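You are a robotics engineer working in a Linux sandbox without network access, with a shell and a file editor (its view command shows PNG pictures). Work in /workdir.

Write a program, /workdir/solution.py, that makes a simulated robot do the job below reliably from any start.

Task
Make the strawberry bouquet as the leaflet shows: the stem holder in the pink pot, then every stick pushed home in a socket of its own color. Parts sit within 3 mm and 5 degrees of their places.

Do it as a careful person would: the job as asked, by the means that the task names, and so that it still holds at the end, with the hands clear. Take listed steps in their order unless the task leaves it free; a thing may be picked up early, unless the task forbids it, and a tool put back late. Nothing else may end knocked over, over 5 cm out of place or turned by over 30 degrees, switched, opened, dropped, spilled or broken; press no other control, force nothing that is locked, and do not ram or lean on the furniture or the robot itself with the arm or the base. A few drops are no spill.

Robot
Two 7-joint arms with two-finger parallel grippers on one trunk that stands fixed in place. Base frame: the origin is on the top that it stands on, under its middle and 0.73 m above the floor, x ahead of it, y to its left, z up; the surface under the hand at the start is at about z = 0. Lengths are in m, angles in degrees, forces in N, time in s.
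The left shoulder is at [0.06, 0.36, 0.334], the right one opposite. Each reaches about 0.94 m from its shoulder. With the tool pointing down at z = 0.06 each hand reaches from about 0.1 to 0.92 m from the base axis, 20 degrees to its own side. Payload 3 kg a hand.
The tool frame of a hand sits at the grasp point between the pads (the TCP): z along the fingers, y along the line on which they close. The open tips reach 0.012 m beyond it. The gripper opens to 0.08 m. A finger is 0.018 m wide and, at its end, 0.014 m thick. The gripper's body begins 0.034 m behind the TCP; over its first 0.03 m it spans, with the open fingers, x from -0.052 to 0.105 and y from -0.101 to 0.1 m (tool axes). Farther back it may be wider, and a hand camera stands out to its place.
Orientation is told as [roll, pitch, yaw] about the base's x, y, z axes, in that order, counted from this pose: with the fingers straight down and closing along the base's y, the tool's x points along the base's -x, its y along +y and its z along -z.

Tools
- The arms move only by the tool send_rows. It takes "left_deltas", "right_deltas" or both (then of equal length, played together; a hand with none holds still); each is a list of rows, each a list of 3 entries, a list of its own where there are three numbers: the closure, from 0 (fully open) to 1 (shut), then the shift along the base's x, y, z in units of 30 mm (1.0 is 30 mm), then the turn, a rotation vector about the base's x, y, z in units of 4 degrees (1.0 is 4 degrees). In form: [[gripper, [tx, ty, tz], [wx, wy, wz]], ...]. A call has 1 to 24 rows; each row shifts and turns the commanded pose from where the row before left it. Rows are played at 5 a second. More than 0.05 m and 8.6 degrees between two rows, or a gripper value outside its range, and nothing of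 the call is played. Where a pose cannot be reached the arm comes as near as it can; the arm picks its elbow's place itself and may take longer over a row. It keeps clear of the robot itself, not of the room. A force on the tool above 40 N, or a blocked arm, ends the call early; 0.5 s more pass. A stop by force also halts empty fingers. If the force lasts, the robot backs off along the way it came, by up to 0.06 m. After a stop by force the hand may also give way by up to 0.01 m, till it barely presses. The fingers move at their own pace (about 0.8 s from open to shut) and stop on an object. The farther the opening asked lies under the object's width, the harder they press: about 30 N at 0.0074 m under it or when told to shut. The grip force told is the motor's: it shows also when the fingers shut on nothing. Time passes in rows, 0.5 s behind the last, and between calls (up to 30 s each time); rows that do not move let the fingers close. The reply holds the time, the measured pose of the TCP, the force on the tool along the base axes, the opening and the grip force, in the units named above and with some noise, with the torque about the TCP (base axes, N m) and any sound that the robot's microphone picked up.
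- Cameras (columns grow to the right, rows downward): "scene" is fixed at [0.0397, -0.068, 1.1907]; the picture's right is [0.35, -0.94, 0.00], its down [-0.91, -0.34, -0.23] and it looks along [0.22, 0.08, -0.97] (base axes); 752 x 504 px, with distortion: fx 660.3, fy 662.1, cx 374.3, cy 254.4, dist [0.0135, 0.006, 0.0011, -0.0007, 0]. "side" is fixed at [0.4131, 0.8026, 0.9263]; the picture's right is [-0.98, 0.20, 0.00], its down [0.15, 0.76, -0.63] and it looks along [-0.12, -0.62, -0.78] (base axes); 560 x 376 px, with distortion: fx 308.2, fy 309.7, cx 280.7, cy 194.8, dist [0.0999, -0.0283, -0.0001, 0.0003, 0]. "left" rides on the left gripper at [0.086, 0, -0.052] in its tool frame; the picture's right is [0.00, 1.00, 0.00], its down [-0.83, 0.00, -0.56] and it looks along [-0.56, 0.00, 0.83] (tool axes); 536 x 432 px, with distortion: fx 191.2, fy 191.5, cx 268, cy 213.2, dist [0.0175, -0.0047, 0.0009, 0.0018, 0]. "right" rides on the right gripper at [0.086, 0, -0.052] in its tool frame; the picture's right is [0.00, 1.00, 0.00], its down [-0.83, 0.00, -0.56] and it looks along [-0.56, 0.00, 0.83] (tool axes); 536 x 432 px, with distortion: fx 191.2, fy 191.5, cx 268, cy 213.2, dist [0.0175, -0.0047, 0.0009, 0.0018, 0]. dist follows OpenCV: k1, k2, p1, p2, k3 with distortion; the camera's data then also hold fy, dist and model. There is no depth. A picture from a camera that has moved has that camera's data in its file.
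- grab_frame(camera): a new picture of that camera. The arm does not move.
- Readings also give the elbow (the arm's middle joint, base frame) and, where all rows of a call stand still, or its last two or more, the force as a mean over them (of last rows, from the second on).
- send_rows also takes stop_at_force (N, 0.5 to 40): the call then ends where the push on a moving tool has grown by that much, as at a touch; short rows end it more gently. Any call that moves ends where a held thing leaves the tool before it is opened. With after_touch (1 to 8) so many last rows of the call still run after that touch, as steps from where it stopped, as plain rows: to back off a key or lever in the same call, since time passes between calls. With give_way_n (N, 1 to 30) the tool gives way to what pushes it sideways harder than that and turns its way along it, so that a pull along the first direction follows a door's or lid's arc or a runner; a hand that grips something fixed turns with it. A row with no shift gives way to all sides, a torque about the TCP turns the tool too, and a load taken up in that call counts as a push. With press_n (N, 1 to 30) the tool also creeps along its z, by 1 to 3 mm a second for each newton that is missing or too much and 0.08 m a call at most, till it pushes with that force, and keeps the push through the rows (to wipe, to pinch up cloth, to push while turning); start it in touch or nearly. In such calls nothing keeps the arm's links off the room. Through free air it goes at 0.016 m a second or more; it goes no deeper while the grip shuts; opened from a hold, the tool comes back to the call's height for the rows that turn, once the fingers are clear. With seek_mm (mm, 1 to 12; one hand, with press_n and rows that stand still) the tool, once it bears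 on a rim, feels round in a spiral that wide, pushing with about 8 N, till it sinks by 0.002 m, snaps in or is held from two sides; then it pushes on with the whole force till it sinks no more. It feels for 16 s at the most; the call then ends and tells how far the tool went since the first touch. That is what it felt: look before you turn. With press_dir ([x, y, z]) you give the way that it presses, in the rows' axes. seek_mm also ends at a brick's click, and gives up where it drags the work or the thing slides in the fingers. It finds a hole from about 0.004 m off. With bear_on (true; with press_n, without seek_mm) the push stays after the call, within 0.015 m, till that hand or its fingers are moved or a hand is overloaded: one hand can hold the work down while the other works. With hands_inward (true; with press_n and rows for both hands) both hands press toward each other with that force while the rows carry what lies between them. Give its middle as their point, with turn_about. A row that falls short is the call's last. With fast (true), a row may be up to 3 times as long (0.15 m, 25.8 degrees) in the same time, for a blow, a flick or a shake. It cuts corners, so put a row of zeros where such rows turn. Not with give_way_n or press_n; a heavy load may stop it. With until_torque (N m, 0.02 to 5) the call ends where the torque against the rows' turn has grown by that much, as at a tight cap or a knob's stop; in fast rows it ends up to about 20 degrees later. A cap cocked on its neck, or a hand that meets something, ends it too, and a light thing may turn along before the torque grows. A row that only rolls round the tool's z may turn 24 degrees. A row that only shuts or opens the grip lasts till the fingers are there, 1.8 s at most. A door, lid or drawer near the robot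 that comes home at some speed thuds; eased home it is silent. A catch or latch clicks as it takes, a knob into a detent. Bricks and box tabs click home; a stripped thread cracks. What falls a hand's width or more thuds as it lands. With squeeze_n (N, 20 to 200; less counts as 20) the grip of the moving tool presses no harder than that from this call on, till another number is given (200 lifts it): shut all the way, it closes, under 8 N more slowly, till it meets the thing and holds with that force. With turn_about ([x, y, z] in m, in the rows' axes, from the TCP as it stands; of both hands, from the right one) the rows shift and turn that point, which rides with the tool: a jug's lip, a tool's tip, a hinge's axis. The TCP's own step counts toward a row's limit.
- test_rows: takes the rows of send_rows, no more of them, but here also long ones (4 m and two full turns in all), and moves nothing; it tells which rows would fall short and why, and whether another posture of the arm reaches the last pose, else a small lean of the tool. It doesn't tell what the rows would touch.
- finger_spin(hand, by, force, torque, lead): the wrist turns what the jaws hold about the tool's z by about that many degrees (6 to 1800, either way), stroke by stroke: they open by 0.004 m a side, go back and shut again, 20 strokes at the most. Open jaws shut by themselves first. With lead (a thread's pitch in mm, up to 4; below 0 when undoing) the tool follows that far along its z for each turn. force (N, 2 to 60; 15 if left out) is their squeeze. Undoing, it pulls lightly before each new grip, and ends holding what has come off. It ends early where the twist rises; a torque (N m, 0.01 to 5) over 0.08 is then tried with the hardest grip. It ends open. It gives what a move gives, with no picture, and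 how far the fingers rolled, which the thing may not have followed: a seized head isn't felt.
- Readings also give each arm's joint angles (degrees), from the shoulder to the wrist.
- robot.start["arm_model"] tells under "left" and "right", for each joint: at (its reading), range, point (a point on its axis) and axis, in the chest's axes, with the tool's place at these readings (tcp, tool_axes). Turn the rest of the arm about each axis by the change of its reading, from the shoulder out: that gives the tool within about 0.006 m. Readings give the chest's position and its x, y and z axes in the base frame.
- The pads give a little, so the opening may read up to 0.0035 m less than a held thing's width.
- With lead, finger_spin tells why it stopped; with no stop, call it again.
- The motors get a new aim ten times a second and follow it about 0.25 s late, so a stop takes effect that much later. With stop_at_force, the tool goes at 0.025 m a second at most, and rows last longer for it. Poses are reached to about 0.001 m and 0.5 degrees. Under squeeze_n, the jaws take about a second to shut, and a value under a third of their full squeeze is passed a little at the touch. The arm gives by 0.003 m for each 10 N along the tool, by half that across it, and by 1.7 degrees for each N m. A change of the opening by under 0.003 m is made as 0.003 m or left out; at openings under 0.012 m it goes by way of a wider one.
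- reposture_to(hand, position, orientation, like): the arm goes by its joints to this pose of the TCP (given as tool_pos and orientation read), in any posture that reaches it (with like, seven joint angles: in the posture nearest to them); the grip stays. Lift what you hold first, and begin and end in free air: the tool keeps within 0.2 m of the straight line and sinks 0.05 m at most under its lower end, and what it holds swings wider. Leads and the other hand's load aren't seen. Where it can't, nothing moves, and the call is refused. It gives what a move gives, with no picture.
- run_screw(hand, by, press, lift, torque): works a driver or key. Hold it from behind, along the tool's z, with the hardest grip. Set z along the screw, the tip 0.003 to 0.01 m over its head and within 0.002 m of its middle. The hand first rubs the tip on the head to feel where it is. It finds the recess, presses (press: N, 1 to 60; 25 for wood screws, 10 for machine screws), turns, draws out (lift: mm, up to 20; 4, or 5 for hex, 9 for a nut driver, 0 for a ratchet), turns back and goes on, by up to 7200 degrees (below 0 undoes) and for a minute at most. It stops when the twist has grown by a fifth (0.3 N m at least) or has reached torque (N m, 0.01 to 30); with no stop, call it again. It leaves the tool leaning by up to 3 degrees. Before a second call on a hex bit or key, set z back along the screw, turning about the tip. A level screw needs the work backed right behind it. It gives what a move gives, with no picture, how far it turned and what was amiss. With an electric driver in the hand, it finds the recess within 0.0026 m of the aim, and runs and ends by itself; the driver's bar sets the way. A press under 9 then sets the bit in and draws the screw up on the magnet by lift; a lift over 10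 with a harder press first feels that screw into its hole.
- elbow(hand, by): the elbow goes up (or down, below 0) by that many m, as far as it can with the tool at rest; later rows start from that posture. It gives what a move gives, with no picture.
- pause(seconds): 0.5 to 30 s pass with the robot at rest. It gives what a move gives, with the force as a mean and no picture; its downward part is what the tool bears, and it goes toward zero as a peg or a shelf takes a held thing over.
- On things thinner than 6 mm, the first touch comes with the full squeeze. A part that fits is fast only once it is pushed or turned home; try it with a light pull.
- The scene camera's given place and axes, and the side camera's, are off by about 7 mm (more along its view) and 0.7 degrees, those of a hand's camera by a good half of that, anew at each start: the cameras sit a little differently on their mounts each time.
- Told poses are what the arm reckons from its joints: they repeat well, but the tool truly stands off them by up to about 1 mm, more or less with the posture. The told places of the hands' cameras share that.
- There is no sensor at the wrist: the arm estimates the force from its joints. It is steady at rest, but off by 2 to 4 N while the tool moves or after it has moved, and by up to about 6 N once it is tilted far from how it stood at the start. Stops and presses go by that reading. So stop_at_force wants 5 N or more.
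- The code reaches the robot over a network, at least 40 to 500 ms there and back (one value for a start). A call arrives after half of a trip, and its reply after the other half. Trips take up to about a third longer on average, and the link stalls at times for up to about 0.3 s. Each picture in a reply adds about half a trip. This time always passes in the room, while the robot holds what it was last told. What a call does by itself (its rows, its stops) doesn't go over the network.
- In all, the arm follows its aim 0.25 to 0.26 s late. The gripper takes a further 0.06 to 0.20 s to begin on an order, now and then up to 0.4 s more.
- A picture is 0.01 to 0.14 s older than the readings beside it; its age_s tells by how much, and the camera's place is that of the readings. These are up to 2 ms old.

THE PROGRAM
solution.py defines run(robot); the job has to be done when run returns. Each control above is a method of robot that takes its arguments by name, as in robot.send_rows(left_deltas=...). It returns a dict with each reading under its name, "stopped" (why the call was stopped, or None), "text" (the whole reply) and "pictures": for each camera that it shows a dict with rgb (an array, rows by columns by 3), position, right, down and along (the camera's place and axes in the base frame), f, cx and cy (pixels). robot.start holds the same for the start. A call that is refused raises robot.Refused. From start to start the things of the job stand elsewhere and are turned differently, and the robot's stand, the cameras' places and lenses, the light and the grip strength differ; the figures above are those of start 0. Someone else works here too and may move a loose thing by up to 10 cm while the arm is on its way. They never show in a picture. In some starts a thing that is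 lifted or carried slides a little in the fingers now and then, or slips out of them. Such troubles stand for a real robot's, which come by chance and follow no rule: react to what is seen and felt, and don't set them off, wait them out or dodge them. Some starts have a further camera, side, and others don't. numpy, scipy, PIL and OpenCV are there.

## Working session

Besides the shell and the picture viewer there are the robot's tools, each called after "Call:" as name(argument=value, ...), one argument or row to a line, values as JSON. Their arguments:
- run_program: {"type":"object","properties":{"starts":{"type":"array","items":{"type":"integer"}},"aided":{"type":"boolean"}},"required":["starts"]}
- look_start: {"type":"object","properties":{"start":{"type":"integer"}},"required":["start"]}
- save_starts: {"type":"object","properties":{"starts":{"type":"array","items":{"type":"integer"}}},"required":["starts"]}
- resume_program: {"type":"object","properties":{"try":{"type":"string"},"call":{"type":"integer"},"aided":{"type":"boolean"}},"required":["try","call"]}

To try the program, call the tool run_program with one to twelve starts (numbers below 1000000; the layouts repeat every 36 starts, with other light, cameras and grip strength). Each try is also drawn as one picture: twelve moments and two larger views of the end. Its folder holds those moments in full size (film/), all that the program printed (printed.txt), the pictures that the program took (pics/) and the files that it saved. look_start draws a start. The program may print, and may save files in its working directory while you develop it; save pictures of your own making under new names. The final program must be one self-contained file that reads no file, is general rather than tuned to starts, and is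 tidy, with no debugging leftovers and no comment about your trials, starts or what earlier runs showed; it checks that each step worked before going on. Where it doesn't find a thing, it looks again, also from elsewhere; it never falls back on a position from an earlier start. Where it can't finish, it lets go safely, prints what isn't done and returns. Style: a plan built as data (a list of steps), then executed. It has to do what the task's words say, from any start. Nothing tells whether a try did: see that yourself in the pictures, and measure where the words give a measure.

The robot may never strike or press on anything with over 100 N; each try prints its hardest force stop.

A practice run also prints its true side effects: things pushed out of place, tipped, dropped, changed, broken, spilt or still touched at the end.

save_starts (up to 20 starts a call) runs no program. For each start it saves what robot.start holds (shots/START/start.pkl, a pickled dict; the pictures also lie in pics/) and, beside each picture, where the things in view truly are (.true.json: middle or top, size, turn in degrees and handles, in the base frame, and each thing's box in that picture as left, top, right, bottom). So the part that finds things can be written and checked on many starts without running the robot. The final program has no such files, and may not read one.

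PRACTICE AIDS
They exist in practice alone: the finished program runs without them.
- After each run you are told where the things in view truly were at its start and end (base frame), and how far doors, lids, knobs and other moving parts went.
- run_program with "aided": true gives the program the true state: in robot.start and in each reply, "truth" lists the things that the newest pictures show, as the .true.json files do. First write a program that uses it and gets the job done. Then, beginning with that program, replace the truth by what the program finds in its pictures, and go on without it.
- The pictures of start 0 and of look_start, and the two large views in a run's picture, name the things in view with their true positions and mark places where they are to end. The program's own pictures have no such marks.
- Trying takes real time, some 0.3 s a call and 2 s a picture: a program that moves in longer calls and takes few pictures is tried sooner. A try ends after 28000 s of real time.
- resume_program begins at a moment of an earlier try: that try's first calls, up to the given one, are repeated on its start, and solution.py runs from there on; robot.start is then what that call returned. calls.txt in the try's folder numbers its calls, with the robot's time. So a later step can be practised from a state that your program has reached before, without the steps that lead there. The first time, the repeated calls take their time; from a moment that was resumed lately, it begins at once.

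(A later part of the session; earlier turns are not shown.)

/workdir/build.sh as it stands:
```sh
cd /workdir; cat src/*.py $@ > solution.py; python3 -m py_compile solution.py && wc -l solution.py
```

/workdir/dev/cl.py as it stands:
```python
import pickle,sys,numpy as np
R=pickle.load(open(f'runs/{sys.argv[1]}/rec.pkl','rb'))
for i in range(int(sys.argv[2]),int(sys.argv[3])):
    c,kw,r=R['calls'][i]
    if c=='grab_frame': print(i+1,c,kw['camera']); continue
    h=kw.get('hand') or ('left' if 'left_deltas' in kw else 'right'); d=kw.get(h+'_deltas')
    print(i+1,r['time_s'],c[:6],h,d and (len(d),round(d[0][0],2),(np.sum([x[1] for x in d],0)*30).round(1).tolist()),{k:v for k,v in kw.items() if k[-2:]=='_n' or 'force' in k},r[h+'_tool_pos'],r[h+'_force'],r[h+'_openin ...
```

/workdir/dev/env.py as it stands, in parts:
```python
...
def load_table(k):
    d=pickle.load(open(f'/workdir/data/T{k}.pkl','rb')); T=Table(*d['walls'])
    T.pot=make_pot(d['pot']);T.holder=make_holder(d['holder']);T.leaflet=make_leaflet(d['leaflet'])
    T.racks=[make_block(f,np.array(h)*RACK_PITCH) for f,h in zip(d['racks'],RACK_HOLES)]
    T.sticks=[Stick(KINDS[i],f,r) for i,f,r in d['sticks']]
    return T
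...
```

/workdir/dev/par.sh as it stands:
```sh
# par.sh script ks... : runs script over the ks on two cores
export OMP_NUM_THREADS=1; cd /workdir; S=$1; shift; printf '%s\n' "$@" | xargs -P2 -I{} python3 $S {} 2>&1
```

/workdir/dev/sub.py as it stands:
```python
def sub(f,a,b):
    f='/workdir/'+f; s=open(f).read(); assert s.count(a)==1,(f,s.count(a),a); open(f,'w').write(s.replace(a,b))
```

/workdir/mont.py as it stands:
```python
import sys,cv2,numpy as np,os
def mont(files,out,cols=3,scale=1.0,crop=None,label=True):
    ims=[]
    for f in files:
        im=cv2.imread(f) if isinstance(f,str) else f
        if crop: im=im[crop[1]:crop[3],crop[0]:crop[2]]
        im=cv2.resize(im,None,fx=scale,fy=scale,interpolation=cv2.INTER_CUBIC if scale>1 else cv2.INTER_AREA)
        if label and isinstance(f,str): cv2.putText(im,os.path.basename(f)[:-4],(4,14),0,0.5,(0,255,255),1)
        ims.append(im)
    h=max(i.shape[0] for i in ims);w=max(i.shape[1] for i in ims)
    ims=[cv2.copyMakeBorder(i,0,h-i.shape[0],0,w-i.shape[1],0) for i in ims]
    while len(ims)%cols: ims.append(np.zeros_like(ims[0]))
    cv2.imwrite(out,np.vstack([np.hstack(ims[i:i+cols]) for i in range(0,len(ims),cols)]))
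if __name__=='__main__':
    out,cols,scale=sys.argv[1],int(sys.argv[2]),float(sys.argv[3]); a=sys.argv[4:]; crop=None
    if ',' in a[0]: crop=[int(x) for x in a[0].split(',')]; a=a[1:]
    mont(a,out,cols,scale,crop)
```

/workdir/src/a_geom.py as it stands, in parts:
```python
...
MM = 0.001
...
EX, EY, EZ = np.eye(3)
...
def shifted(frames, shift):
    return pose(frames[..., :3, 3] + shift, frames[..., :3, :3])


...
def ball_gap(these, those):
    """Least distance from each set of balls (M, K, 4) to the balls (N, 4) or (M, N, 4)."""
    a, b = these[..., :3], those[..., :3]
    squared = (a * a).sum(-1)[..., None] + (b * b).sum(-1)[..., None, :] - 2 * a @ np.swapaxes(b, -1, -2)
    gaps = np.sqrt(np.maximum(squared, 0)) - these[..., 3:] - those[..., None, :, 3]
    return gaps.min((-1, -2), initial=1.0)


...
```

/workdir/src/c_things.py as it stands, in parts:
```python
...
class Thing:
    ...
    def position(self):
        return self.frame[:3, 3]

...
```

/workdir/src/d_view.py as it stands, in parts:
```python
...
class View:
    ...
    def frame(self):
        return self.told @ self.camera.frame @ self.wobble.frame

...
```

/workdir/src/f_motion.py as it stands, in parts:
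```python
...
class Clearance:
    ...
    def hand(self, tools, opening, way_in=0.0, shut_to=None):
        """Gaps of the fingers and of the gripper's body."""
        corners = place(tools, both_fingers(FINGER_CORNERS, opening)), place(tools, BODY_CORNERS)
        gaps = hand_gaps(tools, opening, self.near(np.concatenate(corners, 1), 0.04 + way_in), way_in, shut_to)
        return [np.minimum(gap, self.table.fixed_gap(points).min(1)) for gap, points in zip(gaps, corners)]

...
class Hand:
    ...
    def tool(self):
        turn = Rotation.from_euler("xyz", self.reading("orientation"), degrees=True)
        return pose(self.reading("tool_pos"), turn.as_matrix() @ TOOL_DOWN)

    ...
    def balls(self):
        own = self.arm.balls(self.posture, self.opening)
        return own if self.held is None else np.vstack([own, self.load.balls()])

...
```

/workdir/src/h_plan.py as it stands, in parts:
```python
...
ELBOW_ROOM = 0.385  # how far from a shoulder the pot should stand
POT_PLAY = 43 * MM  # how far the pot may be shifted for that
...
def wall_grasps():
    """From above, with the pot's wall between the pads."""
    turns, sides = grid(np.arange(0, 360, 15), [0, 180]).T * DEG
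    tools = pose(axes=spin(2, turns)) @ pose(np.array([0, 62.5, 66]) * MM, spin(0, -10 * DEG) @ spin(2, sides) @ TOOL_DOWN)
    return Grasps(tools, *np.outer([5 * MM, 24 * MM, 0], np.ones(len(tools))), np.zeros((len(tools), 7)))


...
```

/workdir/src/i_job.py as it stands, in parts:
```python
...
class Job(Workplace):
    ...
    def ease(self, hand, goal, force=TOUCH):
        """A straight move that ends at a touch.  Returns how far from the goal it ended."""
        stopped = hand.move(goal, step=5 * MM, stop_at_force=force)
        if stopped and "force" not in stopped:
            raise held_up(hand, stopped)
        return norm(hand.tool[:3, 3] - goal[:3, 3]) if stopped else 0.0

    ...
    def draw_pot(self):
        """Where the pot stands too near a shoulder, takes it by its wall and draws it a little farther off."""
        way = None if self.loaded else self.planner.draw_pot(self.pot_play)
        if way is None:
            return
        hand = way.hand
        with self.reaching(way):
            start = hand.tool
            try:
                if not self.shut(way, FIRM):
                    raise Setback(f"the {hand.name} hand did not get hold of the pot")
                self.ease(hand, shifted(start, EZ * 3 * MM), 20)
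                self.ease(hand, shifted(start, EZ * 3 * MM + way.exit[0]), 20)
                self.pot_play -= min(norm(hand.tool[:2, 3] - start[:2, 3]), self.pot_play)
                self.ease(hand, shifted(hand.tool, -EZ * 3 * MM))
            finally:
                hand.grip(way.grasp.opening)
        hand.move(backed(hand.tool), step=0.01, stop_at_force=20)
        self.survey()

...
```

```bash
cd /workdir && for s in 110 9 28 8; do echo == $s; grep -v "hold#" runs/032_start$s/log.txt | cut -c1-150 | head -22; done; python3 dev/cl.py 032_start110 36 52 | cut -c1-220
```

```text
== 110
47 SURVEY pics 1-14 sticks 17 loose 10 planted 0 seated False
47 DRAW right [.286,-.135,.0] by [.03,.03,.0] at [.044,.044,.066] cost 0.1 call 36
61     see#15 pot  ev 0.84 [] d [-1.3,0.0,-0.7] 0deg err [-0.8,-0.2,-0.7]
66     shut 7.4 of 5.0 grips 0.0 23.6
116 SURVEY pics 16-29 sticks 17 loose 10 planted 0 seated False
116   PICK right pink [.382,.051,.018] set [81,118,133,4,5,2,9] cost 3.1 exit 2 call 83
132     see#30 pink  ev 0.33 [.31,.35,.5] d [-4.5,0.0,2.3] 2deg true ?
135     see#31 pink  ev 0.34 [.33,.34,.5] d [-4.2,-0.4,1.8] 4deg true ?
137     shut 0.0 of 4.0 grips 0.0 18.0
Setback: the right hand did not get hold.
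185 SURVEY pics 32-45 sticks 17 loose 10 planted 0 seated False
Setback: the next thing is out of reach.
236 SURVEY pics 46-59 sticks 17 loose 10 planted 0 seated False
236   PICK right holder [.443,.029,.0] set [0,0,0,0,0,0,0] cost 0.7 exit 2 call 166
251     see#60 holder  ev 0.63 [] d [0.4,-0.9,0.6] 0deg err [0.8,-0.9,0.1]
256     shut 13.8 of 16.0 grips 0.1 23.8
266     see#61 pot  ev 0.79 [] d [-0.6,-0.5,-0.6] 0deg err [0.2,-0.4,-0.6]
266   SET DOWN [.32,-.101,.096] call 177
271     touch short 6.8
275     see#62 holder  ev 0.56 [] d [-0.3,0.6,1.1] 0deg err [-0.1,-0.8,0.0]
321 SURVEY pics 63-76 sticks 17 loose 10 planted 0 seated True
Not done: 1 of the sockets for a gold strawberry are empty.
== 9
60 SURVEY pics 1-14 sticks 17 loose 8 planted 0 seated False
60 DRAW left [.252,.106,.0] by [.022,-.037,.0] at [.03,-.055,.066] cost 0.4 call 37
77     see#15 pot  ev 0.85 [] d [-0.5,-0.2,-0.9] 0deg err [-0.1,-0.7,-0.9]
83     shut 6.2 of 5.0 grips 36.1 0.1
159 SURVEY pics 16-29 sticks 17 loose 8 planted 0 seated False
159   PICK left holder [.446,.188,.0] set [0,0,0,0,0,0,0] cost 0.1 exit 1 call 87
173     see#30 holder  ev 0.65 [] d [-0.7,0.1,1.1] 0deg err [-0.2,0.0,0.6]
179     shut 13.6 of 16.0 grips 31.4 0.1
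187     see#31 pot  ev 0.76 [] d [0.4,0.1,-0.4] 0deg err [0.8,-0.3,-0.4]
187   SET DOWN [.276,.063,.096] call 96
193     touch short 7.2
198     see#32 holder  ev 0.54 [] d [0.3,-0.2,1.4] 0deg err [0.1,-0.5,0.5]
256 SURVEY pics 33-46 sticks 17 loose 8 planted 0 seated True
Not done: 1 of the sockets for a gold strawberry are empty.
Not done: 4 of the sockets for a white strawberry are empty.
Not done: 4 of the sockets for a chocolate heart are empty.
Not done: 8 of the sockets for a pink strawberry are empty.
== 28
55 SURVEY pics 1-14 sticks 17 loose 9 planted 0 seated False
55 DRAW right [.273,-.133,.0] by [.03,.03,.0] at [.043,.045,.066] cost 0.2 call 39
70     see#15 pot NOT SEEN ev 0.07 [] d [0.0,0.0,0.0] 0deg err [54.9,-10.0,0.0]
Setback: a thing is not where it was seen.
123 SURVEY pics 16-29 sticks 17 loose 9 planted 0 seated False
123 DRAW right [.175,-.116,.0] by [.022,.037,.0] at [.002,.062,.066] cost 2.2 call 82
137     see#30 pot  ev 0.82 [] d [-1.5,0.1,-0.3] 0deg err [-0.9,0.5,-0.3]
142     shut 6.8 of 5.0 grips 0.0 26.7
200 SURVEY pics 31-44 sticks 17 loose 9 planted 0 seated False
200   PICK left holder [.444,-.033,.0] set [0,0,0,0,0,0,0] cost 0.1 exit 1 call 129
215     see#45 holder  ev 0.69 [] d [-0.4,0.9,1.4] 0deg err [0.5,1.2,0.9]
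222     shut 12.8 of 16.0 grips 27.0 0.0
230     see#46 pot  ev 0.80 [] d [0.1,-0.4,-0.6] 0deg err [0.9,-0.4,-0.6]
230   SET DOWN [.196,-.073,.097] call 138
235     touch short 7.0
240     see#47 holder  ev 0.57 [] d [-0.2,-0.9,1.3] 0deg err [0.7,-0.3,0.2]
293 SURVEY pics 48-61 sticks 17 loose 9 planted 0 seated True
Not done: 1 of the sockets for a gold strawberry are empty.
Not done: 4 of the sockets for a white strawberry are empty.
Not done: 4 of the sockets for a chocolate heart are empty.
Not done: 8 of the sockets for a pink strawberry are empty.
== 8
50 SURVEY pics 1-14 sticks 17 loose 7 planted 0 seated False
50 DRAW left [.285,.084,.0] by [.029,-.008,.0] at [.06,-.017,.066] cost 0.1 call 38
67     see#15 pot  ev 0.83 [] d [-0.6,-0.6,-0.2] 0deg err [0.5,-0.9,-0.2]
72     shut 6.5 of 5.0 grips 37.3 0.1
130 SURVEY pics 16-29 sticks 17 loose 7 planted 0 seated False
130   PICK left holder [.441,.217,.0] set [0,0,0,0,0,0,0] cost 0.1 exit 1 call 89
144     see#30 holder  ev 0.66 [] d [-0.7,0.6,1.1] 0deg err [-0.2,-0.1,0.6]
149     shut 13.9 of 16.0 grips 26.4 0.0
Setback: the left hand has lost its load.
196 SURVEY pics 31-44 sticks 17 loose 7 planted 0 seated False
196   PICK left holder [.441,.218,.0] set [0,0,0,0,0,0,0] cost 0.2 exit 1 call 133
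213     see#45 holder  ev 0.66 [] d [-0.1,0.1,0.6] 0deg err [0.5,0.5,0.1]
218     shut 11.9 of 16.0 grips 25.6 0.1
227     see#46 pot  ev 0.81 [] d [-1.1,-0.2,-0.2] 0deg err [-0.2,-0.8,-0.2]
227   SET DOWN [.318,.073,.097] call 143
232     touch short 6.5
237     see#47 holder  ev 0.57 [] d [-0.4,0.1,1.1] 0deg err [0.3,0.3,0.4]
286 SURVEY pics 48-61 sticks 17 loose 7 planted 0 seated True
Not done: 1 of the sockets for a gold strawberry are empty.
Not done: 4 of the sockets for a white strawberry are empty.
Not done: 4 of the sockets for a chocolate heart are empty.
Not done: 8 of the sockets for a pink strawberry are empty.
37 57.7 send_r right (1, 0.7, [0.0, 0.0, 0.0]) {'squeeze_n': 200} [0.58, -0.3443, 0.5337] [-0.6, -0.5, 0.3] 0.0244 
38 59.6 repost right None {} [0.5278, -0.1531, 0.3226] [-0.8, -0.5, 1.9] 0.0244 
39 61.7 repost right None {} [0.3386, -0.0819, 0.1346] [0.2, -0.1, -0.8] 0.0244 
40 grab_frame right
41 65.4 send_r right (15, 0.7, [-9.2, -9.0, -69.4]) {'stop_at_force': 7} [0.3304, -0.0917, 0.066] [-0.6, 1.4, 0.8] 0.0244 
42 66.4 send_r right (1, 1.0, [0.0, 0.0, 0.0]) {'squeeze_n': 30} [0.329, -0.0929, 0.0662] [-2.7, -1.4, 2.0] 0.0074 
43 67.2 send_r right (1, 1.0, [1.4, 1.2, 2.8]) {'stop_at_force': 20} [0.3298, -0.0919, 0.0666] [-3.3, -2.1, -2.3] 0.0074 
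44 69.6 send_r right (9, 1.0, [31.0, 30.6, 2.4]) {'stop_at_force': 20} [0.3616, -0.0607, 0.0705] [-3.8, -2.8, -2.4] 0.0069 
45 70.4 send_r right (1, 1.0, [0.0, 0.0, -3.0]) {'stop_at_force': 7} [0.3628, -0.0599, 0.0683] [-2.1, -0.5, 1.3] 0.0074 
46 71.5 send_r right (1, 0.7, [0.0, 0.0, 0.0]) {'squeeze_n': 200} [0.3626, -0.06, 0.0684] [-0.8, 0.8, 1.5] 0.0244 
47 74.9 send_r right (8, 0.7, [7.7, 7.8, 69.1]) {'stop_at_force': 20} [0.3696, -0.0522, 0.137] [-0.6, 0.4, -0.7] 0.0244 
48 76.8 repost right None {} [0.5435, -0.144, 0.3286] [-0.2, 1.0, 0.5] 0.0244 
49 78.9 repost right None {} [0.5802, -0.3449, 0.5339] [0.1, 1.4, -0.2] 0.0244 
50 80.9 repost left None {} [0.4554, 0.4097, 0.2038] [0.5, -0.2, 1.1] 0.08 
51 grab_frame left
52 82.1 repost left None {} [0.4556, 0.4104, 0.2641] [0.7, -0.3, -0.9] 0.08 
```

```bash
cd /workdir && cat dev/rec.py dev/savetab.py; grep -n "def load_table" -A12 dev/env.py; grep -n "def fake_hands" -A10 dev/env.py
```

```text
exec(open('/workdir/dev/env.py').read())
def rec(run): 
    d=glob.glob(f'/workdir/runs/{run}')[0]; R=pickle.load(open(d+'/rec.pkl','rb')); R['dir']=d; return R
KBY={k.colour:k for k in KINDS}
def pic(R,i):
    if 'P' not in R:
        R['P']=[None]+[next(iter(rep['pictures'].items())) for c,kw,rep in R['calls'] if c=='grab_frame']
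        R['F']=[None]+[f for f in sorted(glob.glob(R['dir']+'/pics/*.png')) if not f.split('/')[-1].startswith('000')]
    p=dict(R['P'][i][1]); p['rgb']=cv2.imread(R['F'][i])[...,::-1].copy(); return p
def mkview(R,d):
    c=Camera(); c.frame=d['cam']; c.green=d['green']; p=pic(R,d['pic']); v=View(p,c); v.told=d['told']; v.shaded=d.get('shaded',False); v.open=cv2.imdecode(d['open'],0).astype('f4'); v.rgb=cv2.undistort(p['rgb'],v.lens,np.array(p['dist'])); v.pic=d['pic']; return v
def mkthing(d):
    t=make_holder(d['frame']) if d['name']=='holder' else make_pot(d['frame']) if d['name']=='pot' else Stick(KBY[d['name']],d['frame'],d['racked'],d['socket'])
    t.hinge=d['hinge']; t.leeway=d['leeway']; return t
def events(R,what,pics=None): return [e for e in R['events'] if e['what']==what and (pics is None or e['views'][-1]['pic'] in pics)]
def show(R,e,size=110,scale=3,gain=1.3,which='after'):
    v=mkview(R,e['views'][-1]); t=mkthing(e[which]); im=draw(v,[t],scale,gain=gain)
    px=v.project(t.balls()[:,:3])[0].clip(0,[535,431]); c=((px.min(0)+px.max(0))/2).clip(size,[536-size,432-size]).astype(int)
    im=im[(c[1]-size)*scale:(c[1]+size)*scale,(c[0]-size)*scale:(c[0]+size)*scale].copy(); cv2.putText(im,'%s#%d'%(e['what'],v.pic),(4,16),0,.6,(0,255,255),2); return im
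def table_of(e):
    T=Table(*e['walls']); T.pot=make_pot(e['pot']); T.holder=make_holder(e['holder']) if e['holder'] is not None else None; T.leaflet=make_leaflet(e['leaflet'])
    T.racks=[make_block(f,np.array(h)*RACK_PITCH) for f,h in zip(e['racks'],RACK_HOLES)]; T.sticks=[Stick(KINDS[i],f,r,s) for i,f,r,s in e['sticks']]; return T
def readings(R,n):
    return next(rep for c,kw,rep in R['calls'][:n][::-1] if c!='grab_frame')
class _Replay:
    class Refused(Exception): pass
    def __init__(s,R): s.R=R; s.start=R['start']
    def grab_frame(s,camera): return dict(pictures={camera:pic(s.R,s.n)})
def survey_of(R,e,fresh=False):
    """the views of a recorded survey, the held things and the table before it"""
    P=_Replay(R); W=Job(P); n=0; V=[]
    S=events(R,'survey'); i=[x['calls'] for x in S].index(e['calls'])
    if i and not fresh:
        for h in HANDS: W.cameras[h].frame,W.cameras[h].green=S[i-1]['cams'][h]
    for h,d in zip(HANDS,e['held']):
        if d: W.hands[h].held=mkthing(d)
    for c,kw,rep in R['calls'][:e['calls']]:
        if c!='grab_frame': W.readings=rep; continue
        n+=1
        if n>=e['pics'][0]:
            P.n=n; v=W.look(W.hands[kw['camera']]); v.paint_balls(v.open,v.bodies,MM); p=pic(R,n); v.rgb=cv2.undistort(p['rgb'],v.lens,np.array(p['dist'])); v.pic=n; v.truth=rep.get('truth'); V.append(v)
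    return V,[h.held for h in W.hands.values() if h.held]
exec(open('dev/rec.py').read())
for d in sorted(glob.glob('runs/*/rec.pkl')):
    run=d.split('/')[1]; k=int(run.split('start')[1])%36
    if os.path.exists(f'data/T{k}.pkl'): continue
    S=events(rec(run),'survey')
    if S and len(S[0]['sticks'])==17:
        e=S[0]; pickle.dump(dict(walls=e['walls'],pot=e['pot'],holder=e['holder'],leaflet=e['leaflet'],racks=e['racks'],sticks=[x[:3] for x in e['sticks']]),open(f'data/T{k}.pkl','wb')); print('saved',k,run)
38:def load_table(k):
39-    d=pickle.load(open(f'/workdir/data/T{k}.pkl','rb')); T=Table(*d['walls'])
40-    T.pot=make_pot(d['pot']);T.holder=make_holder(d['holder']);T.leaflet=make_leaflet(d['leaflet'])
41-    T.racks=[make_block(f,np.array(h)*RACK_PITCH) for f,h in zip(d['racks'],RACK_HOLES)]
42-    T.sticks=[Stick(KINDS[i],f,r) for i,f,r in d['sticks']]
43-    return T
44-class Full:
45-    def __init__(s,n=9): s.n=n
46-    def planted(s,kind): return s.n
47-def top_map(T,extra=(),s=520,label=''):
48-    im=np.full((int(.68*s),int(1.25*s),3),(150,180,150),'u1')
49-    def px(p): return int((.68-p[1])*s),int((.72-p[0])*s)
50-    col={'gold':(0,200,230),'white':(255,255,255),'red':(0,0,200),'pink':(200,150,255)}
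58:def fake_hands(k):
59-    st=load(k); return {h:FH(h,st) for h in HANDS}
```

```bash
cd /workdir && cat src/e_find.py
```

```text
# ---------------------------------------------------------------------------- finding the things

CELL = 4 * MM
TABLE_WIDTH = 1.24
FLOOR_PLAN = np.stack(np.meshgrid(np.arange(0, 0.9, CELL), np.arange(-0.9, 0.9, CELL), [0], indexing="ij"), -1)[:, :, 0]


def layer(views, height, colours, masks=None, plan=FLOOR_PLAN):
    """A map of how much the views agree on each of the colours at this height."""
    shades = [SHADE[colour] for colour in colours]
    return fuse(views, plan + EZ * height, lambda view, pixels: sample(view.shares[..., shades], pixels)
                .reshape(pixels.shape[:-1] + (-1,)), masks).astype(np.float32)


def contrast(image, inside, outside):
    """The image's mean over one stencil less its mean over another, at every place."""
    return cv2.filter2D(image, -1, (inside / inside.sum() - outside / outside.sum()).astype(np.float32),
                        borderType=cv2.BORDER_CONSTANT)


def match(image, stencils, reach, yaws, allowed):
    """Where, and how turned, stencils(x, y) give the most contrast: (contrast, frame)."""
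    cells = np.arange(-int(reach / CELL), int(reach / CELL) + 1) * CELL
    x, y = np.meshgrid(cells, cells, indexing="ij")
    best = (-1, None)
    for yaw in yaws:
        scores = contrast(image, *stencils(x * np.cos(yaw) + y * np.sin(yaw), y * np.cos(yaw) - x * np.sin(yaw))) * allowed
        cell = np.unravel_index(np.argmax(scores), scores.shape)
        if scores[cell] > best[0]:
            best = (scores[cell], pose(FLOOR_PLAN[cell], spin(2, yaw)))
    return best


def band(x, y, inner, outer):
    return (np.hypot(x, y) >= inner) & (np.hypot(x, y) < outer)


def green_extent(views):
    """How far the table's green is seen to reach: (right, left, front)."""
    green, xs, ys = np.minimum(layer(views, 0, ["table"])[..., 0], 0.4), FLOOR_PLAN[:, 0, 0], FLOOR_PLAN[0, :, 1]
    ahead, aside = (ndimage.gaussian_filter1d(green.mean(axis), 2, order=1) for axis in (1, 0))
    front = xs[np.argmin(ahead * (xs > 0.55))]
    left = ys[np.argmin(aside - np.interp(ys - TABLE_WIDTH, ys, aside, 0))]
    return left - TABLE_WIDTH, left, front


class Table:
    """What is known of the table: the walls to its right and front, and the things on it."""

    def __init__(self, right, left, front):
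        self.right, self.left, self.front = right, left, front
        self.pot = self.holder = self.leaflet = None
        self.racks, self.sticks = [], []
        self.middle = np.array([front - 0.745, left - 0.583, 0])  # where the robot's base would stand in front of it
        # The next workplace, to the left, has a tray and a leaflet of its own.
        self.next_door = [make_block(pose([front - 0.505, left + 0.125, 0]), (0.29, 0.22)),
                          make_leaflet(pose([front - 0.228, left + 0.265, 0]))]

    def inside(self, points, margin=0.0):
        return (points[..., 1] > self.right + margin) & (points[..., 1] < self.left - margin) & (points[..., 0] < self.front - margin)

    def fixed_gap(self, points):
        return np.min([points[..., 2], points[..., 1] - self.right, self.front - points[..., 0]], 0)

    def things(self, *ignored):
        every = [self.pot, self.holder, self.leaflet, *self.racks, *self.sticks, *self.next_door]
        return [thing for thing in every if thing and thing not in ignored]

    def obstacles(self, *ignored):
        return np.vstack([thing.balls() for thing in self.things(*ignored)])

    def unseen(self):
        """A roof over the room that things may take up wherever they stand."""
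        foot = self.front - 0.275
        roof = grid(span(0.22, foot - 0.05, 0.02), span(self.right + 0.1, self.left, 0.02), [0.155])
        slope = grid(span(foot, self.front - 0.09, 0.015), span(self.right + 0.2, self.left - 0.2, 0.02), [0])
        bouquet = [stick.position + rings([(0.04, 0.01), (0.08, 0.01)], 16) for stick in self.sticks if stick.socket is not None]
        return balls(np.vstack([roof, slope + np.outer(slope[:, 0] - foot, 1.5 * EZ)] + bouquet), 0.01)

    @property
    def seated(self):
        return (self.holder is not None and norm((self.holder.position - self.pot.position)[:2]) < 8 * MM
                and abs(self.holder.position[2] - HOLDER_SEAT) < 3 * MM)

    def free_sockets(self, kind):
        taken = [stick.socket for stick in self.sticks]
        return [socket for socket, (wanted, _) in enumerate(SOCKETS) if wanted is kind and socket not in taken]

    def planted(self, kind):
        return kind.count - len(self.free_sockets(kind))

    def waiting(self, kind=None):
        return [stick for stick in self.sticks if stick.socket is None and kind in (None, stick.kind)]

    def bouquet(self, kinds):
        """The sticks of these kinds as they will stand."""
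        return [Stick(kind, self.home(socket), socket=socket) for socket, (kind, _) in enumerate(SOCKETS) if kind in kinds]

    def remove(self, thing):
        if thing is self.holder:
            self.holder = None
        else:
            self.sticks.remove(thing)

    def home(self, socket):
        return home_in(self.holder, socket)


def find_furniture(table, views):
    """The pot, the racks and the leaflet."""
    on_table = table.inside(FLOOR_PLAN)
    radius, height = POT_RIM
    score, frame = match(layer(views, height, ["pink"])[..., 0], lambda x, y: (
        band(x, y, radius - 10 * MM, radius), band(x, y, radius + 4 * MM, radius + 14 * MM)), 0.09, [0], on_table)
    if score < 0.12:
        raise Setback("the pot is not in sight")
    table.pot = make_pot(frame)

    wood = layer(views, RACK_HEIGHT, ["wood"])[..., 0]
    for holes in RACK_HOLES:
        def block(x, y):
            beyond = np.maximum(np.abs(x) - holes[0] * RACK_PITCH / 2, np.abs(y) - holes[1] * RACK_PITCH / 2)
            return beyond < 0, (beyond > 0) & (beyond < 0.02)
        score, frame = match(wood, block, 0.17, np.arange(-90, 90, 3) * DEG, on_table)
        if score < 0.25:
            raise Setback("a rack is not in sight")
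        table.racks.append(make_block(frame, np.array(holes) * RACK_PITCH))

    def foot(x, y):
        beyond = np.abs(y) - LEAFLET_WIDTH / 2
        return ((x > -0.008) & (x < 0) & (beyond < 0)) | ((np.abs(x) < 0.02) & (beyond > 0) & (beyond < 0.04)), \
            (x > 0) & (x < 0.03) & (beyond < 0)
    score, frame = match(layer(views, 0, ["table"])[..., 0], foot, 0.26, np.arange(-40, 41, 2) * DEG,
                         table.inside(FLOOR_PLAN, 0.08) & (FLOOR_PLAN[..., 0] > 0.3))
    if score < 0.3:
        raise Setback("the leaflet is not in sight")
    table.leaflet = make_leaflet(frame)


def find_holder(table, views, needed):
    """The holder, on the table or in the pot."""
    _, frame = match(layer(views, 5 * MM, ["leaf"])[..., 0], lambda x, y: (
        band(x, y, 0, HOLDER_RADIUS), band(x, y, HOLDER_RADIUS, 0.07)), 0.075, [0], table.inside(FLOOR_PLAN))
    spots = np.vstack([place(mouth, np.outer([-4 * MM, -14 * MM], EZ)) for _, mouth in SOCKETS])
    shades = np.repeat([SHADE[kind.socket_colour] for kind, _ in SOCKETS], 2)
    x, y, yaw = grid(span(-6, 6, 3) * MM, span(-6, 6, 3) * MM, np.arange(-45, 45, 2) * DEG).T
    frames = np.vstack([pose(middle + np.outer(x, EX) + np.outer(y, EY), spin(2, yaw))
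                        for middle in (frame[:3, 3], table.pot.position + EZ * HOLDER_SEAT)])
    votes = fuse(views, place(frames, spots), lambda view, pixels: sample(view.shares, pixels))
    scores = votes[:, np.arange(len(spots)), shades].mean(1)
    if scores.max() < needed:
        raise Setback("the stem holder is not in sight")
    table.holder = make_holder(frames[np.argmax(scores)])


class StickSearch:
    """Finds the sticks one by one, the surest first; what is explained no longer counts as evidence."""

    def __init__(self, table, views, in_hand):
        self.table, self.views, self.in_hand = table, views, in_hand
        self.masks = [view.open.copy() for view in views]
        self.explain(table.pot.position + rings([POT_RIM, (0.05, 0)]))
        for thing in filter(None, [table.leaflet, table.holder] + table.next_door):
            for solid in thing.solids:
                if solid.colour != "leaf":
                    self.explain(place(thing.frame, solid.points))

    def explain(self, points):
        for view, mask in zip(self.views, self.masks):
            view.paint(mask, points, 1)

    def missing(self, kind):
        return kind.count - sum(thing.kind is kind for thing in self.table.sticks + self.in_hand)

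    def head_votes(self, sticks):
        """How much of each stick's head shows in its colour."""
        spots = np.array([place(stick.frame, stick.core) for stick in sticks])
        votes = fuse(self.views, spots, lambda view, pixels: sample(view.shares, pixels), self.masks)
        return votes[np.arange(len(sticks)), :, [SHADE[stick.kind.colour] for stick in sticks]].mean(1)

    def shaft_votes(self, kind, head, axes):
        """How much a shaft shows behind the head, for each direction."""
        spots = head - axes[:, None] * span(28 * MM, kind.length - 4 * MM, 8 * MM)[:, None]
        votes = fuse(nearest_views(self.views, head), spots, lambda view, pixels: sample(view.ridges, pixels))
        return np.sort(votes, 1)[:, :int(0.85 * votes.shape[1])].mean(1)

    def settle(self, stick):
        """The guess, turned and fitted to the pictures."""
        if stick.kind.flat:
            turned = [Stick(stick.kind, stick.frame @ pose(axes=spin(2, roll)), stick.racked, stick.socket)
                      for roll in np.arange(0, 180, 10) * DEG]
            stick = turned[np.argmax(self.head_votes(turned))]
        fit([stick], nearest_views(self.views, stick.position), (4, 2.5, 1.5))
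        return stick

    def standing_guesses(self):
        guesses = [Stick(kind, self.table.home(socket), socket=socket)
                   for socket, (kind, _) in enumerate(SOCKETS) if self.table.seated]
        for rack, holes in zip(self.table.racks, RACK_HOLES):
            feet = grid(*[(np.arange(count) - (count - 1) / 2) * RACK_PITCH for count in holes], [RACK_FLOOR])
            guesses += [Stick(kind, rack.frame @ pose(foot + EZ * kind.length), racked=True)
                        for foot in feet for kind in KINDS]
        return [self.settle(stick) for stick, vote in zip(guesses, self.head_votes(guesses)) if vote > 0.12]

    def loose_guesses(self):
        table, count = self.table, 6000
        near_table = (FLOOR_PLAN[0, :, 1] > table.right) & (FLOOR_PLAN[0, :, 1] < table.left + 0.15)
        plan = FLOOR_PLAN[FLOOR_PLAN[:, 0, 0] < table.front][:, near_table]
        heights = np.arange(6, 120, 8) * MM
        axes = heading(np.arange(count) * np.pi * (3 - 5 ** 0.5), np.arcsin(np.linspace(-0.65, 1, count)))
        x, y = np.meshgrid(*[np.arange(-8, 9) * CELL] * 2)
        kinds = [kind for kind in KINDS if self.missing(kind)]
        maps = [layer(self.views, height, [kind.colour for kind in kinds], self.masks, plan) for height in heights if kinds]
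        for index, kind in enumerate(kinds):
            scores = np.array([contrast(one[..., index], band(x, y, 0, 14 * MM), band(x, y, 0.022, 0.032))
                               + cv2.blur(one[..., index], (5, 5)) for one in maps]) / 2
            peaks = np.argwhere((scores == ndimage.maximum_filter(scores, (5, 7, 7))) & (scores > 0.15))
            for level, row, column in sorted(peaks, key=lambda peak: -scores[tuple(peak)])[:self.missing(kind) + 4]:
                head = plan[row, column] + EZ * heights[level]
                possible = axes[head[2] - axes[:, 2] * kind.length > -6 * MM]
                votes, tried = self.shaft_votes(kind, head, possible), []
                enough = 0.7 * votes.max()
                while len(tried) < 4 and votes.max() > enough:
                    axis = possible[np.argmax(votes)]
                    votes[possible @ axis > np.cos(12 * DEG)] = 0
                    tried.append(self.settle(Stick(kind, pose(head, axes_from(axis)))))
                yield from tried

    def take_best(self, guesses, needed, wanted=lambda stick: True):
        """Takes over the guesses that the pictures bear out well enough."""
        sharp = {stick: 1 if stick.standing else np.sqrt(support(stick, nearest_views(self.views, stick.position)).prod())
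                 for stick in guesses}
        while guesses := [stick for stick in guesses if self.missing(stick.kind) and wanted(stick)
                          and all(norm(stick.position - found.position) > 0.018 for found in self.table.sticks)]:
            scores = self.head_votes(guesses) * [sharp[stick] for stick in guesses]
            if scores.max() < needed:
                return
            best = guesses[np.argmax(scores)]
            self.table.sticks.append(best)
            self.explain(place(best.frame, best.solids[0].points))

    def run(self, earlier):
        """It takes less to believe in as many planted sticks as the earlier table had."""
        standing = self.standing_guesses()
        self.take_best(standing, 0.45)
        self.take_best(standing, 0.15, lambda stick: not stick.racked and self.table.planted(stick.kind) < earlier.planted(stick.kind))
        self.take_best(list(self.loose_guesses()), 0.12)


def read_table(views, in_hand, earlier):
    """A model of the table from the pictures of a survey; the cameras are trued up on the way."""
    table = Table(*green_extent(views))
    cameras = list({view.camera: None for view in views})
    find_furniture(table, views)
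    things = [table.pot, table.leaflet] + table.racks
    fit(things, views, (7, 5, 3, 2), things + cameras)
    if all(thing.kind for thing in in_hand):
        find_holder(table, views, 0.07 if earlier.planted(KINDS[1]) else 0.15)  # planted sticks hide much of it
        fit([table.holder], views, (3, 2, 1.5))
    StickSearch(table, views, in_hand).run(earlier)
    found = table.things(*table.next_door)
    fit(found, views, (2, 1.5), found + cameras + [view.wobble for view in views])
    return table
```

```bash
cd /workdir && python3 - <<'E'
exec(open('dev/sub.py').read())
sub('src/h_plan.py','np.array([0, 62.5, 66])','np.array([0, 61, 66])')
sub('src/h_plan.py','np.outer([5 * MM, 24 * MM, 0]','np.outer([7 * MM, 26 * MM, 0]')
sub('src/i_job.py','self.ease(hand, shifted(hand.tool, -EZ * 3 * MM))','self.ease(hand, shifted(hand.tool, EZ * (start[2, 3] - hand.tool[2, 3])))')
E
cat > dev/only_pot.py <<'E'
PLAN = PLAN[:2]; POT_PLAY = 0.09; ELBOW_ROOM = 0.42
E
bash build.sh dev/hook.py dev/only_pot.py; grep -H "not where\|has moved" runs/*/log.txt | cut -d/ -f2- | sed 's/log.txt:Setback://' | tr '\n' ';' | cut -c1-2500; cat dev/t_sock3.py
```

```text
2626 solution.py
013_start3/ a thing has moved.;013_start3/ a thing has moved.;013_start3/ a thing is not where it was seen.;013_start6/ a thing is not where it was seen.;013_start6/ a thing has moved.;013_start6/ a thing has moved.;015_start3/ a thing is not where it was seen.;015_start6/ a thing has moved.;016_start0/ the holder is not where it was seen.;016_start3/ the holder is not where it was seen.;016_start3/ the holder is not where it was seen.;016_start3/ the holder is not where it was seen.;016_start3/ the holder is not where it was seen.;016_start6/ a thing is not where it was seen.;016_start6/ a thing is not where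 it was seen.;017_start38/ a thing is not where it was seen.;017_start40/ a thing is not where it was seen.;017_start40/ a thing is not where it was seen.;017_start40/ a thing is not where it was seen.;017_start40/ a thing is not where it was seen.;017_start41/ a thing is not where it was seen.;018_start62/ a thing has moved.;030_start94/ a thing is not where it was seen.;030_start94/ a thing has moved.;031_start113/ the pot has moved.;032_start28/ a thing is not where it was seen.;
exec(open('/workdir/dev/env.py').read())
k=2; T=load_table(k); H=fake_hands(k); T.racks=[]; y=float(sys.argv[1]); out=[]
for x in (.23,.26,.29,.32,.35):
    T.pot.frame=pose([x,y,0]); P=Planner(T,H,[]); turn=P.holder_turn(); t=copy.copy(T); t.holder=make_holder(pose(T.pot.position+EZ*HOLDER_SEAT,spin(2,turn))); t.sticks=[]; t.sticks=t.bouquet(KINDS[:int(os.environ.get('N',3))])
    holds=invert(head_grasps(KINDS[-1],[0],[0]).tool); P=Planner(t,H,[])
    c=np.array([[min(cost_of(w(h)) for h in H.values()) for w in P.plantings(KINDS[-1],holds,t.home(s),t.obstacles())] for s in t.free_sockets(KINDS[-1])])
    out.append('%5.1f(%d)'%(c.min(1).max(),(c<99).sum(1).min()))
print(y,*out)
```

Call:
run_program(
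  starts=[23],
  aided=true,
)

```text
start 23: the program ran to its end; ended at 261 s after 141 calls; force stops 0; side effects: none; picture: runs/033_start23/film.png
truly, at the start (base frame, m): pink pot middle [0.311, -0.148, 0.038], turned -179.0 degrees; stem holder middle [0.44, 0.002, 0.028], turned -91.0 degrees; gold strawberry skewer middle [0.329, -0.39, 0.077], turned 121.0 degrees; white strawberry skewer middle [0.27, -0.33, 0.077], turned 175.0 degrees; white strawberry skewer middle [0.27, -0.391, 0.077], turned 18.0 degrees; white strawberry skewer middle [0.272, -0.451, 0.077], turned -60.0 degrees; white strawberry skewer middle [0.32, -0.264, 0.022], turned -51.0 degrees; pink strawberry skewer middle [0.211, 0.411, 0.023], turned 90.0 degrees; pink strawberry skewer middle [0.272, 0.171, 0.063], turned -98.0 degrees; pink strawberry skewer middle [0.27, 0.112, 0.063], turned 142.0 degrees; pink strawberry skewer middle [0.246, 0.056, 0.053], turned 120.0 degrees; pink strawberry skewer middle [0.446, 0.255, 0.02], turned 27.0 degrees; pink strawberry skewer middle [0.398, 0.107, 0.023], turned -8.0 degrees; pink strawberry skewer middle [0.252, -0.029, 0.026], turned 30.0 degrees; pink strawberry skewer middle [0.318, 0.041, 0.053], turned 148.0 degrees; chocolate heart pick middle [0.202, -0.277, 0.006], turned -168.0 degrees
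truly, at the end (base frame, m): pink pot middle [0.4, -0.119, 0.038], turned 178.0 degrees; stem holder middle [0.398, -0.119, 0.078], turned 180.0 degrees; gold strawberry skewer middle [0.329, -0.39, 0.077], turned 121.0 degrees; white strawberry skewer middle [0.27, -0.33, 0.077], turned 175.0 degrees; white strawberry skewer middle [0.27, -0.391, 0.077], turned 18.0 degrees; white strawberry skewer middle [0.272, -0.451, 0.077], turned -60.0 degrees; white strawberry skewer middle [0.32, -0.264, 0.022], turned -51.0 degrees; pink strawberry skewer middle [0.211, 0.411, 0.023], turned 90.0 degrees; pink strawberry skewer middle [0.272, 0.171, 0.063], turned -98.0 degrees; pink strawberry skewer middle [0.27, 0.112, 0.063], turned 142.0 degrees; pink strawberry skewer middle [0.246, 0.056, 0.053], turned 120.0 degrees; pink strawberry skewer middle [0.446, 0.255, 0.02], turned 27.0 degrees; pink strawberry skewer middle [0.398, 0.107, 0.023], turned -8.0 degrees; pink strawberry skewer middle [0.252, -0.029, 0.026], turned 30.0 degrees; pink strawberry skewer middle [0.318, 0.041, 0.053], turned 148.0 degrees; chocolate heart pick middle [0.202, -0.277, 0.006], turned -168.0 degrees
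Not done: 1 of the sockets for a gold strawberry are empty.
Not done: 4 of the sockets for a white strawberry are empty.
Not done: 4 of the sockets for a chocolate heart are empty.
Not done: 8 of the sockets for a pink strawberry are empty.
t 261 cpu 35 calls 141 pics 46
```

```bash
cd /workdir && sed -i 's/for x in (.23,.26,.29,.32,.35)/for x in (.17,.20,.23,.27,.31,.35,.39)/' dev/t_sock3.py && sed -i 's/T.racks=\[\];/T.racks=[]; T.sticks=[];/' dev/t_sock3.py && time timeout 550 bash dev/par.sh dev/t_sock3.py -0.22 -0.18 -0.14 -0.1 -0.05 0 0.05 0.1 | sort -n
```

```text
-0.22 100.0(0) 100.0(0) 100.0(0) 100.0(0) 100.0(0)   5.1(1)   4.1(2)
-0.18 100.0(0) 100.0(0) 100.0(0) 100.0(0) 100.0(0)   2.0(2)   0.8(2)
-0.14 100.0(0) 100.0(0) 100.0(0) 100.0(0) 100.0(0)   1.3(3)   0.7(2)
-0.1 100.0(0) 100.0(0) 100.0(0) 100.0(0)   0.9(5)   0.6(5)   0.6(2)
-0.05 100.0(0) 100.0(0) 100.0(0)   0.9(3)   0.7(3)   0.5(2)   0.6(2)
0.0 100.0(0) 100.0(0)   1.3(2)   0.9(4)   0.5(9)   0.6(2)   0.6(2)
0.05 100.0(0) 100.0(0) 100.0(0)   0.8(3)   0.7(7)   0.6(2)   0.6(2)
0.1 100.0(0) 100.0(0) 100.0(0) 100.0(0)   0.9(6)   0.7(5)   0.5(2)
real	1m14.623s
user	2m19.353s
sys	0m1.518s
```

```bash
cd /workdir && sed -i 's/for x in (.17,.20,.23,.27,.31,.35,.39)/for x in (.39,.41,.43,.45)/' dev/t_sock3.py && timeout 550 bash dev/par.sh dev/t_sock3.py -0.22 -0.14 -0.05 0.05 | sort -n; python3 - <<'E'
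exec(open('/workdir/dev/env.py').read())
for k in (2,5,9,23,28,0,1,3): T=load_table(k); print(k,T.leaflet.position.round(3),T.leaflet.frame[:2,0].round(2),T.pot.position.round(3),'gap %.3f'%ball_gap(T.pot.balls()[None],T.leaflet.balls())[0])
E
grep -n "def draw_pot" -A16 src/h_plan.py
```

```text
-0.22   4.1(2) 100.0(0)   2.0(1) 100.0(0)
-0.14   0.7(2)   0.8(1)   1.5(1) 100.0(0)
-0.05   0.6(2)   0.8(1)   1.5(1) 100.0(0)
0.05   0.6(2)   0.8(1)   1.5(1) 100.0(0)
2 [ 0.516 -0.104 -0.   ] [ 1. -0.] [ 0.286 -0.135 -0.   ] gap 0.169
5 [ 0.506 -0.254 -0.   ] [0.99 0.12] [ 0.322 -0.152 -0.   ] gap 0.112
9 [0.537 0.047 0.   ] [ 1. -0.] [ 0.251  0.106 -0.   ] gap 0.225
23 [ 0.516 -0.121  0.   ] [1. 0.] [ 0.312 -0.149 -0.   ] gap 0.144
28 [ 0.526 -0.033 -0.   ] [1.   0.02] [ 0.273 -0.133 -0.   ] gap 0.195
0 [ 0.525 -0.059 -0.   ] [1.   0.02] [ 0.261 -0.024 -0.   ] gap 0.203
1 [ 0.529 -0.035 -0.   ] [1.   0.02] [ 0.256 -0.034 -0.   ] gap 0.212
3 [ 0.516 -0.082  0.   ] [ 1.   -0.01] [ 0.285 -0.021 -0.   ] gap 0.172
399:    def draw_pot(self, play):
400-        """The way to draw the pot from a shoulder that leaves no room to work on that side of the bouquet, or None."""
401-        table, grasps = self.table, wall_grasps()
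402-        shifts = np.vstack([np.zeros(3), rings([(play * share, 0) for share in (0.4, 0.7, 1)])])
403-        pots = place_balls(shifted(table.pot.frame, shifts), table.pot.filling)
404-        room = np.min([norm((table.pot.position + shifts - hand.arm.shoulder)[:, :2]) for hand in self.hands.values()], 0)
405-        to_racks, to_any = (ball_gap(pots, some) for some in (table.obstacles(table.pot, *table.sticks), table.obstacles(table.pot)))
406-        costs = ((np.maximum(ELBOW_ROOM - room, 0) / 0.015) ** 2 + 3 * (norm(shifts) / POT_PLAY) ** 0.3 + 0.3 * tight(to_any, 0.01)
407-                 + IMPOSSIBLE * (to_racks < min(to_racks[0], 4 * MM)))
408-        shift, sides = shifts[np.argmin(costs)], grasps.tool[:, :3, 3] * [1, 1, 0] @ table.pot.frame[:3, :3].T
409-        return self.slide(table.pot, grasps, 4 * angle_between(sides, shift), shift) if shift.any() else None
410-
411-    def holder_turn(self):
412-        """How to turn the holder in the pot, so that its hardest outer socket is as easy as can be."""
413-        table, outer = copy.copy(self.table), KINDS[-1]
414-        table.sticks, table.holder = [], make_holder(pose())
415-        holds = invert(head_grasps(outer, [0], [0]).tool)[::2]
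```

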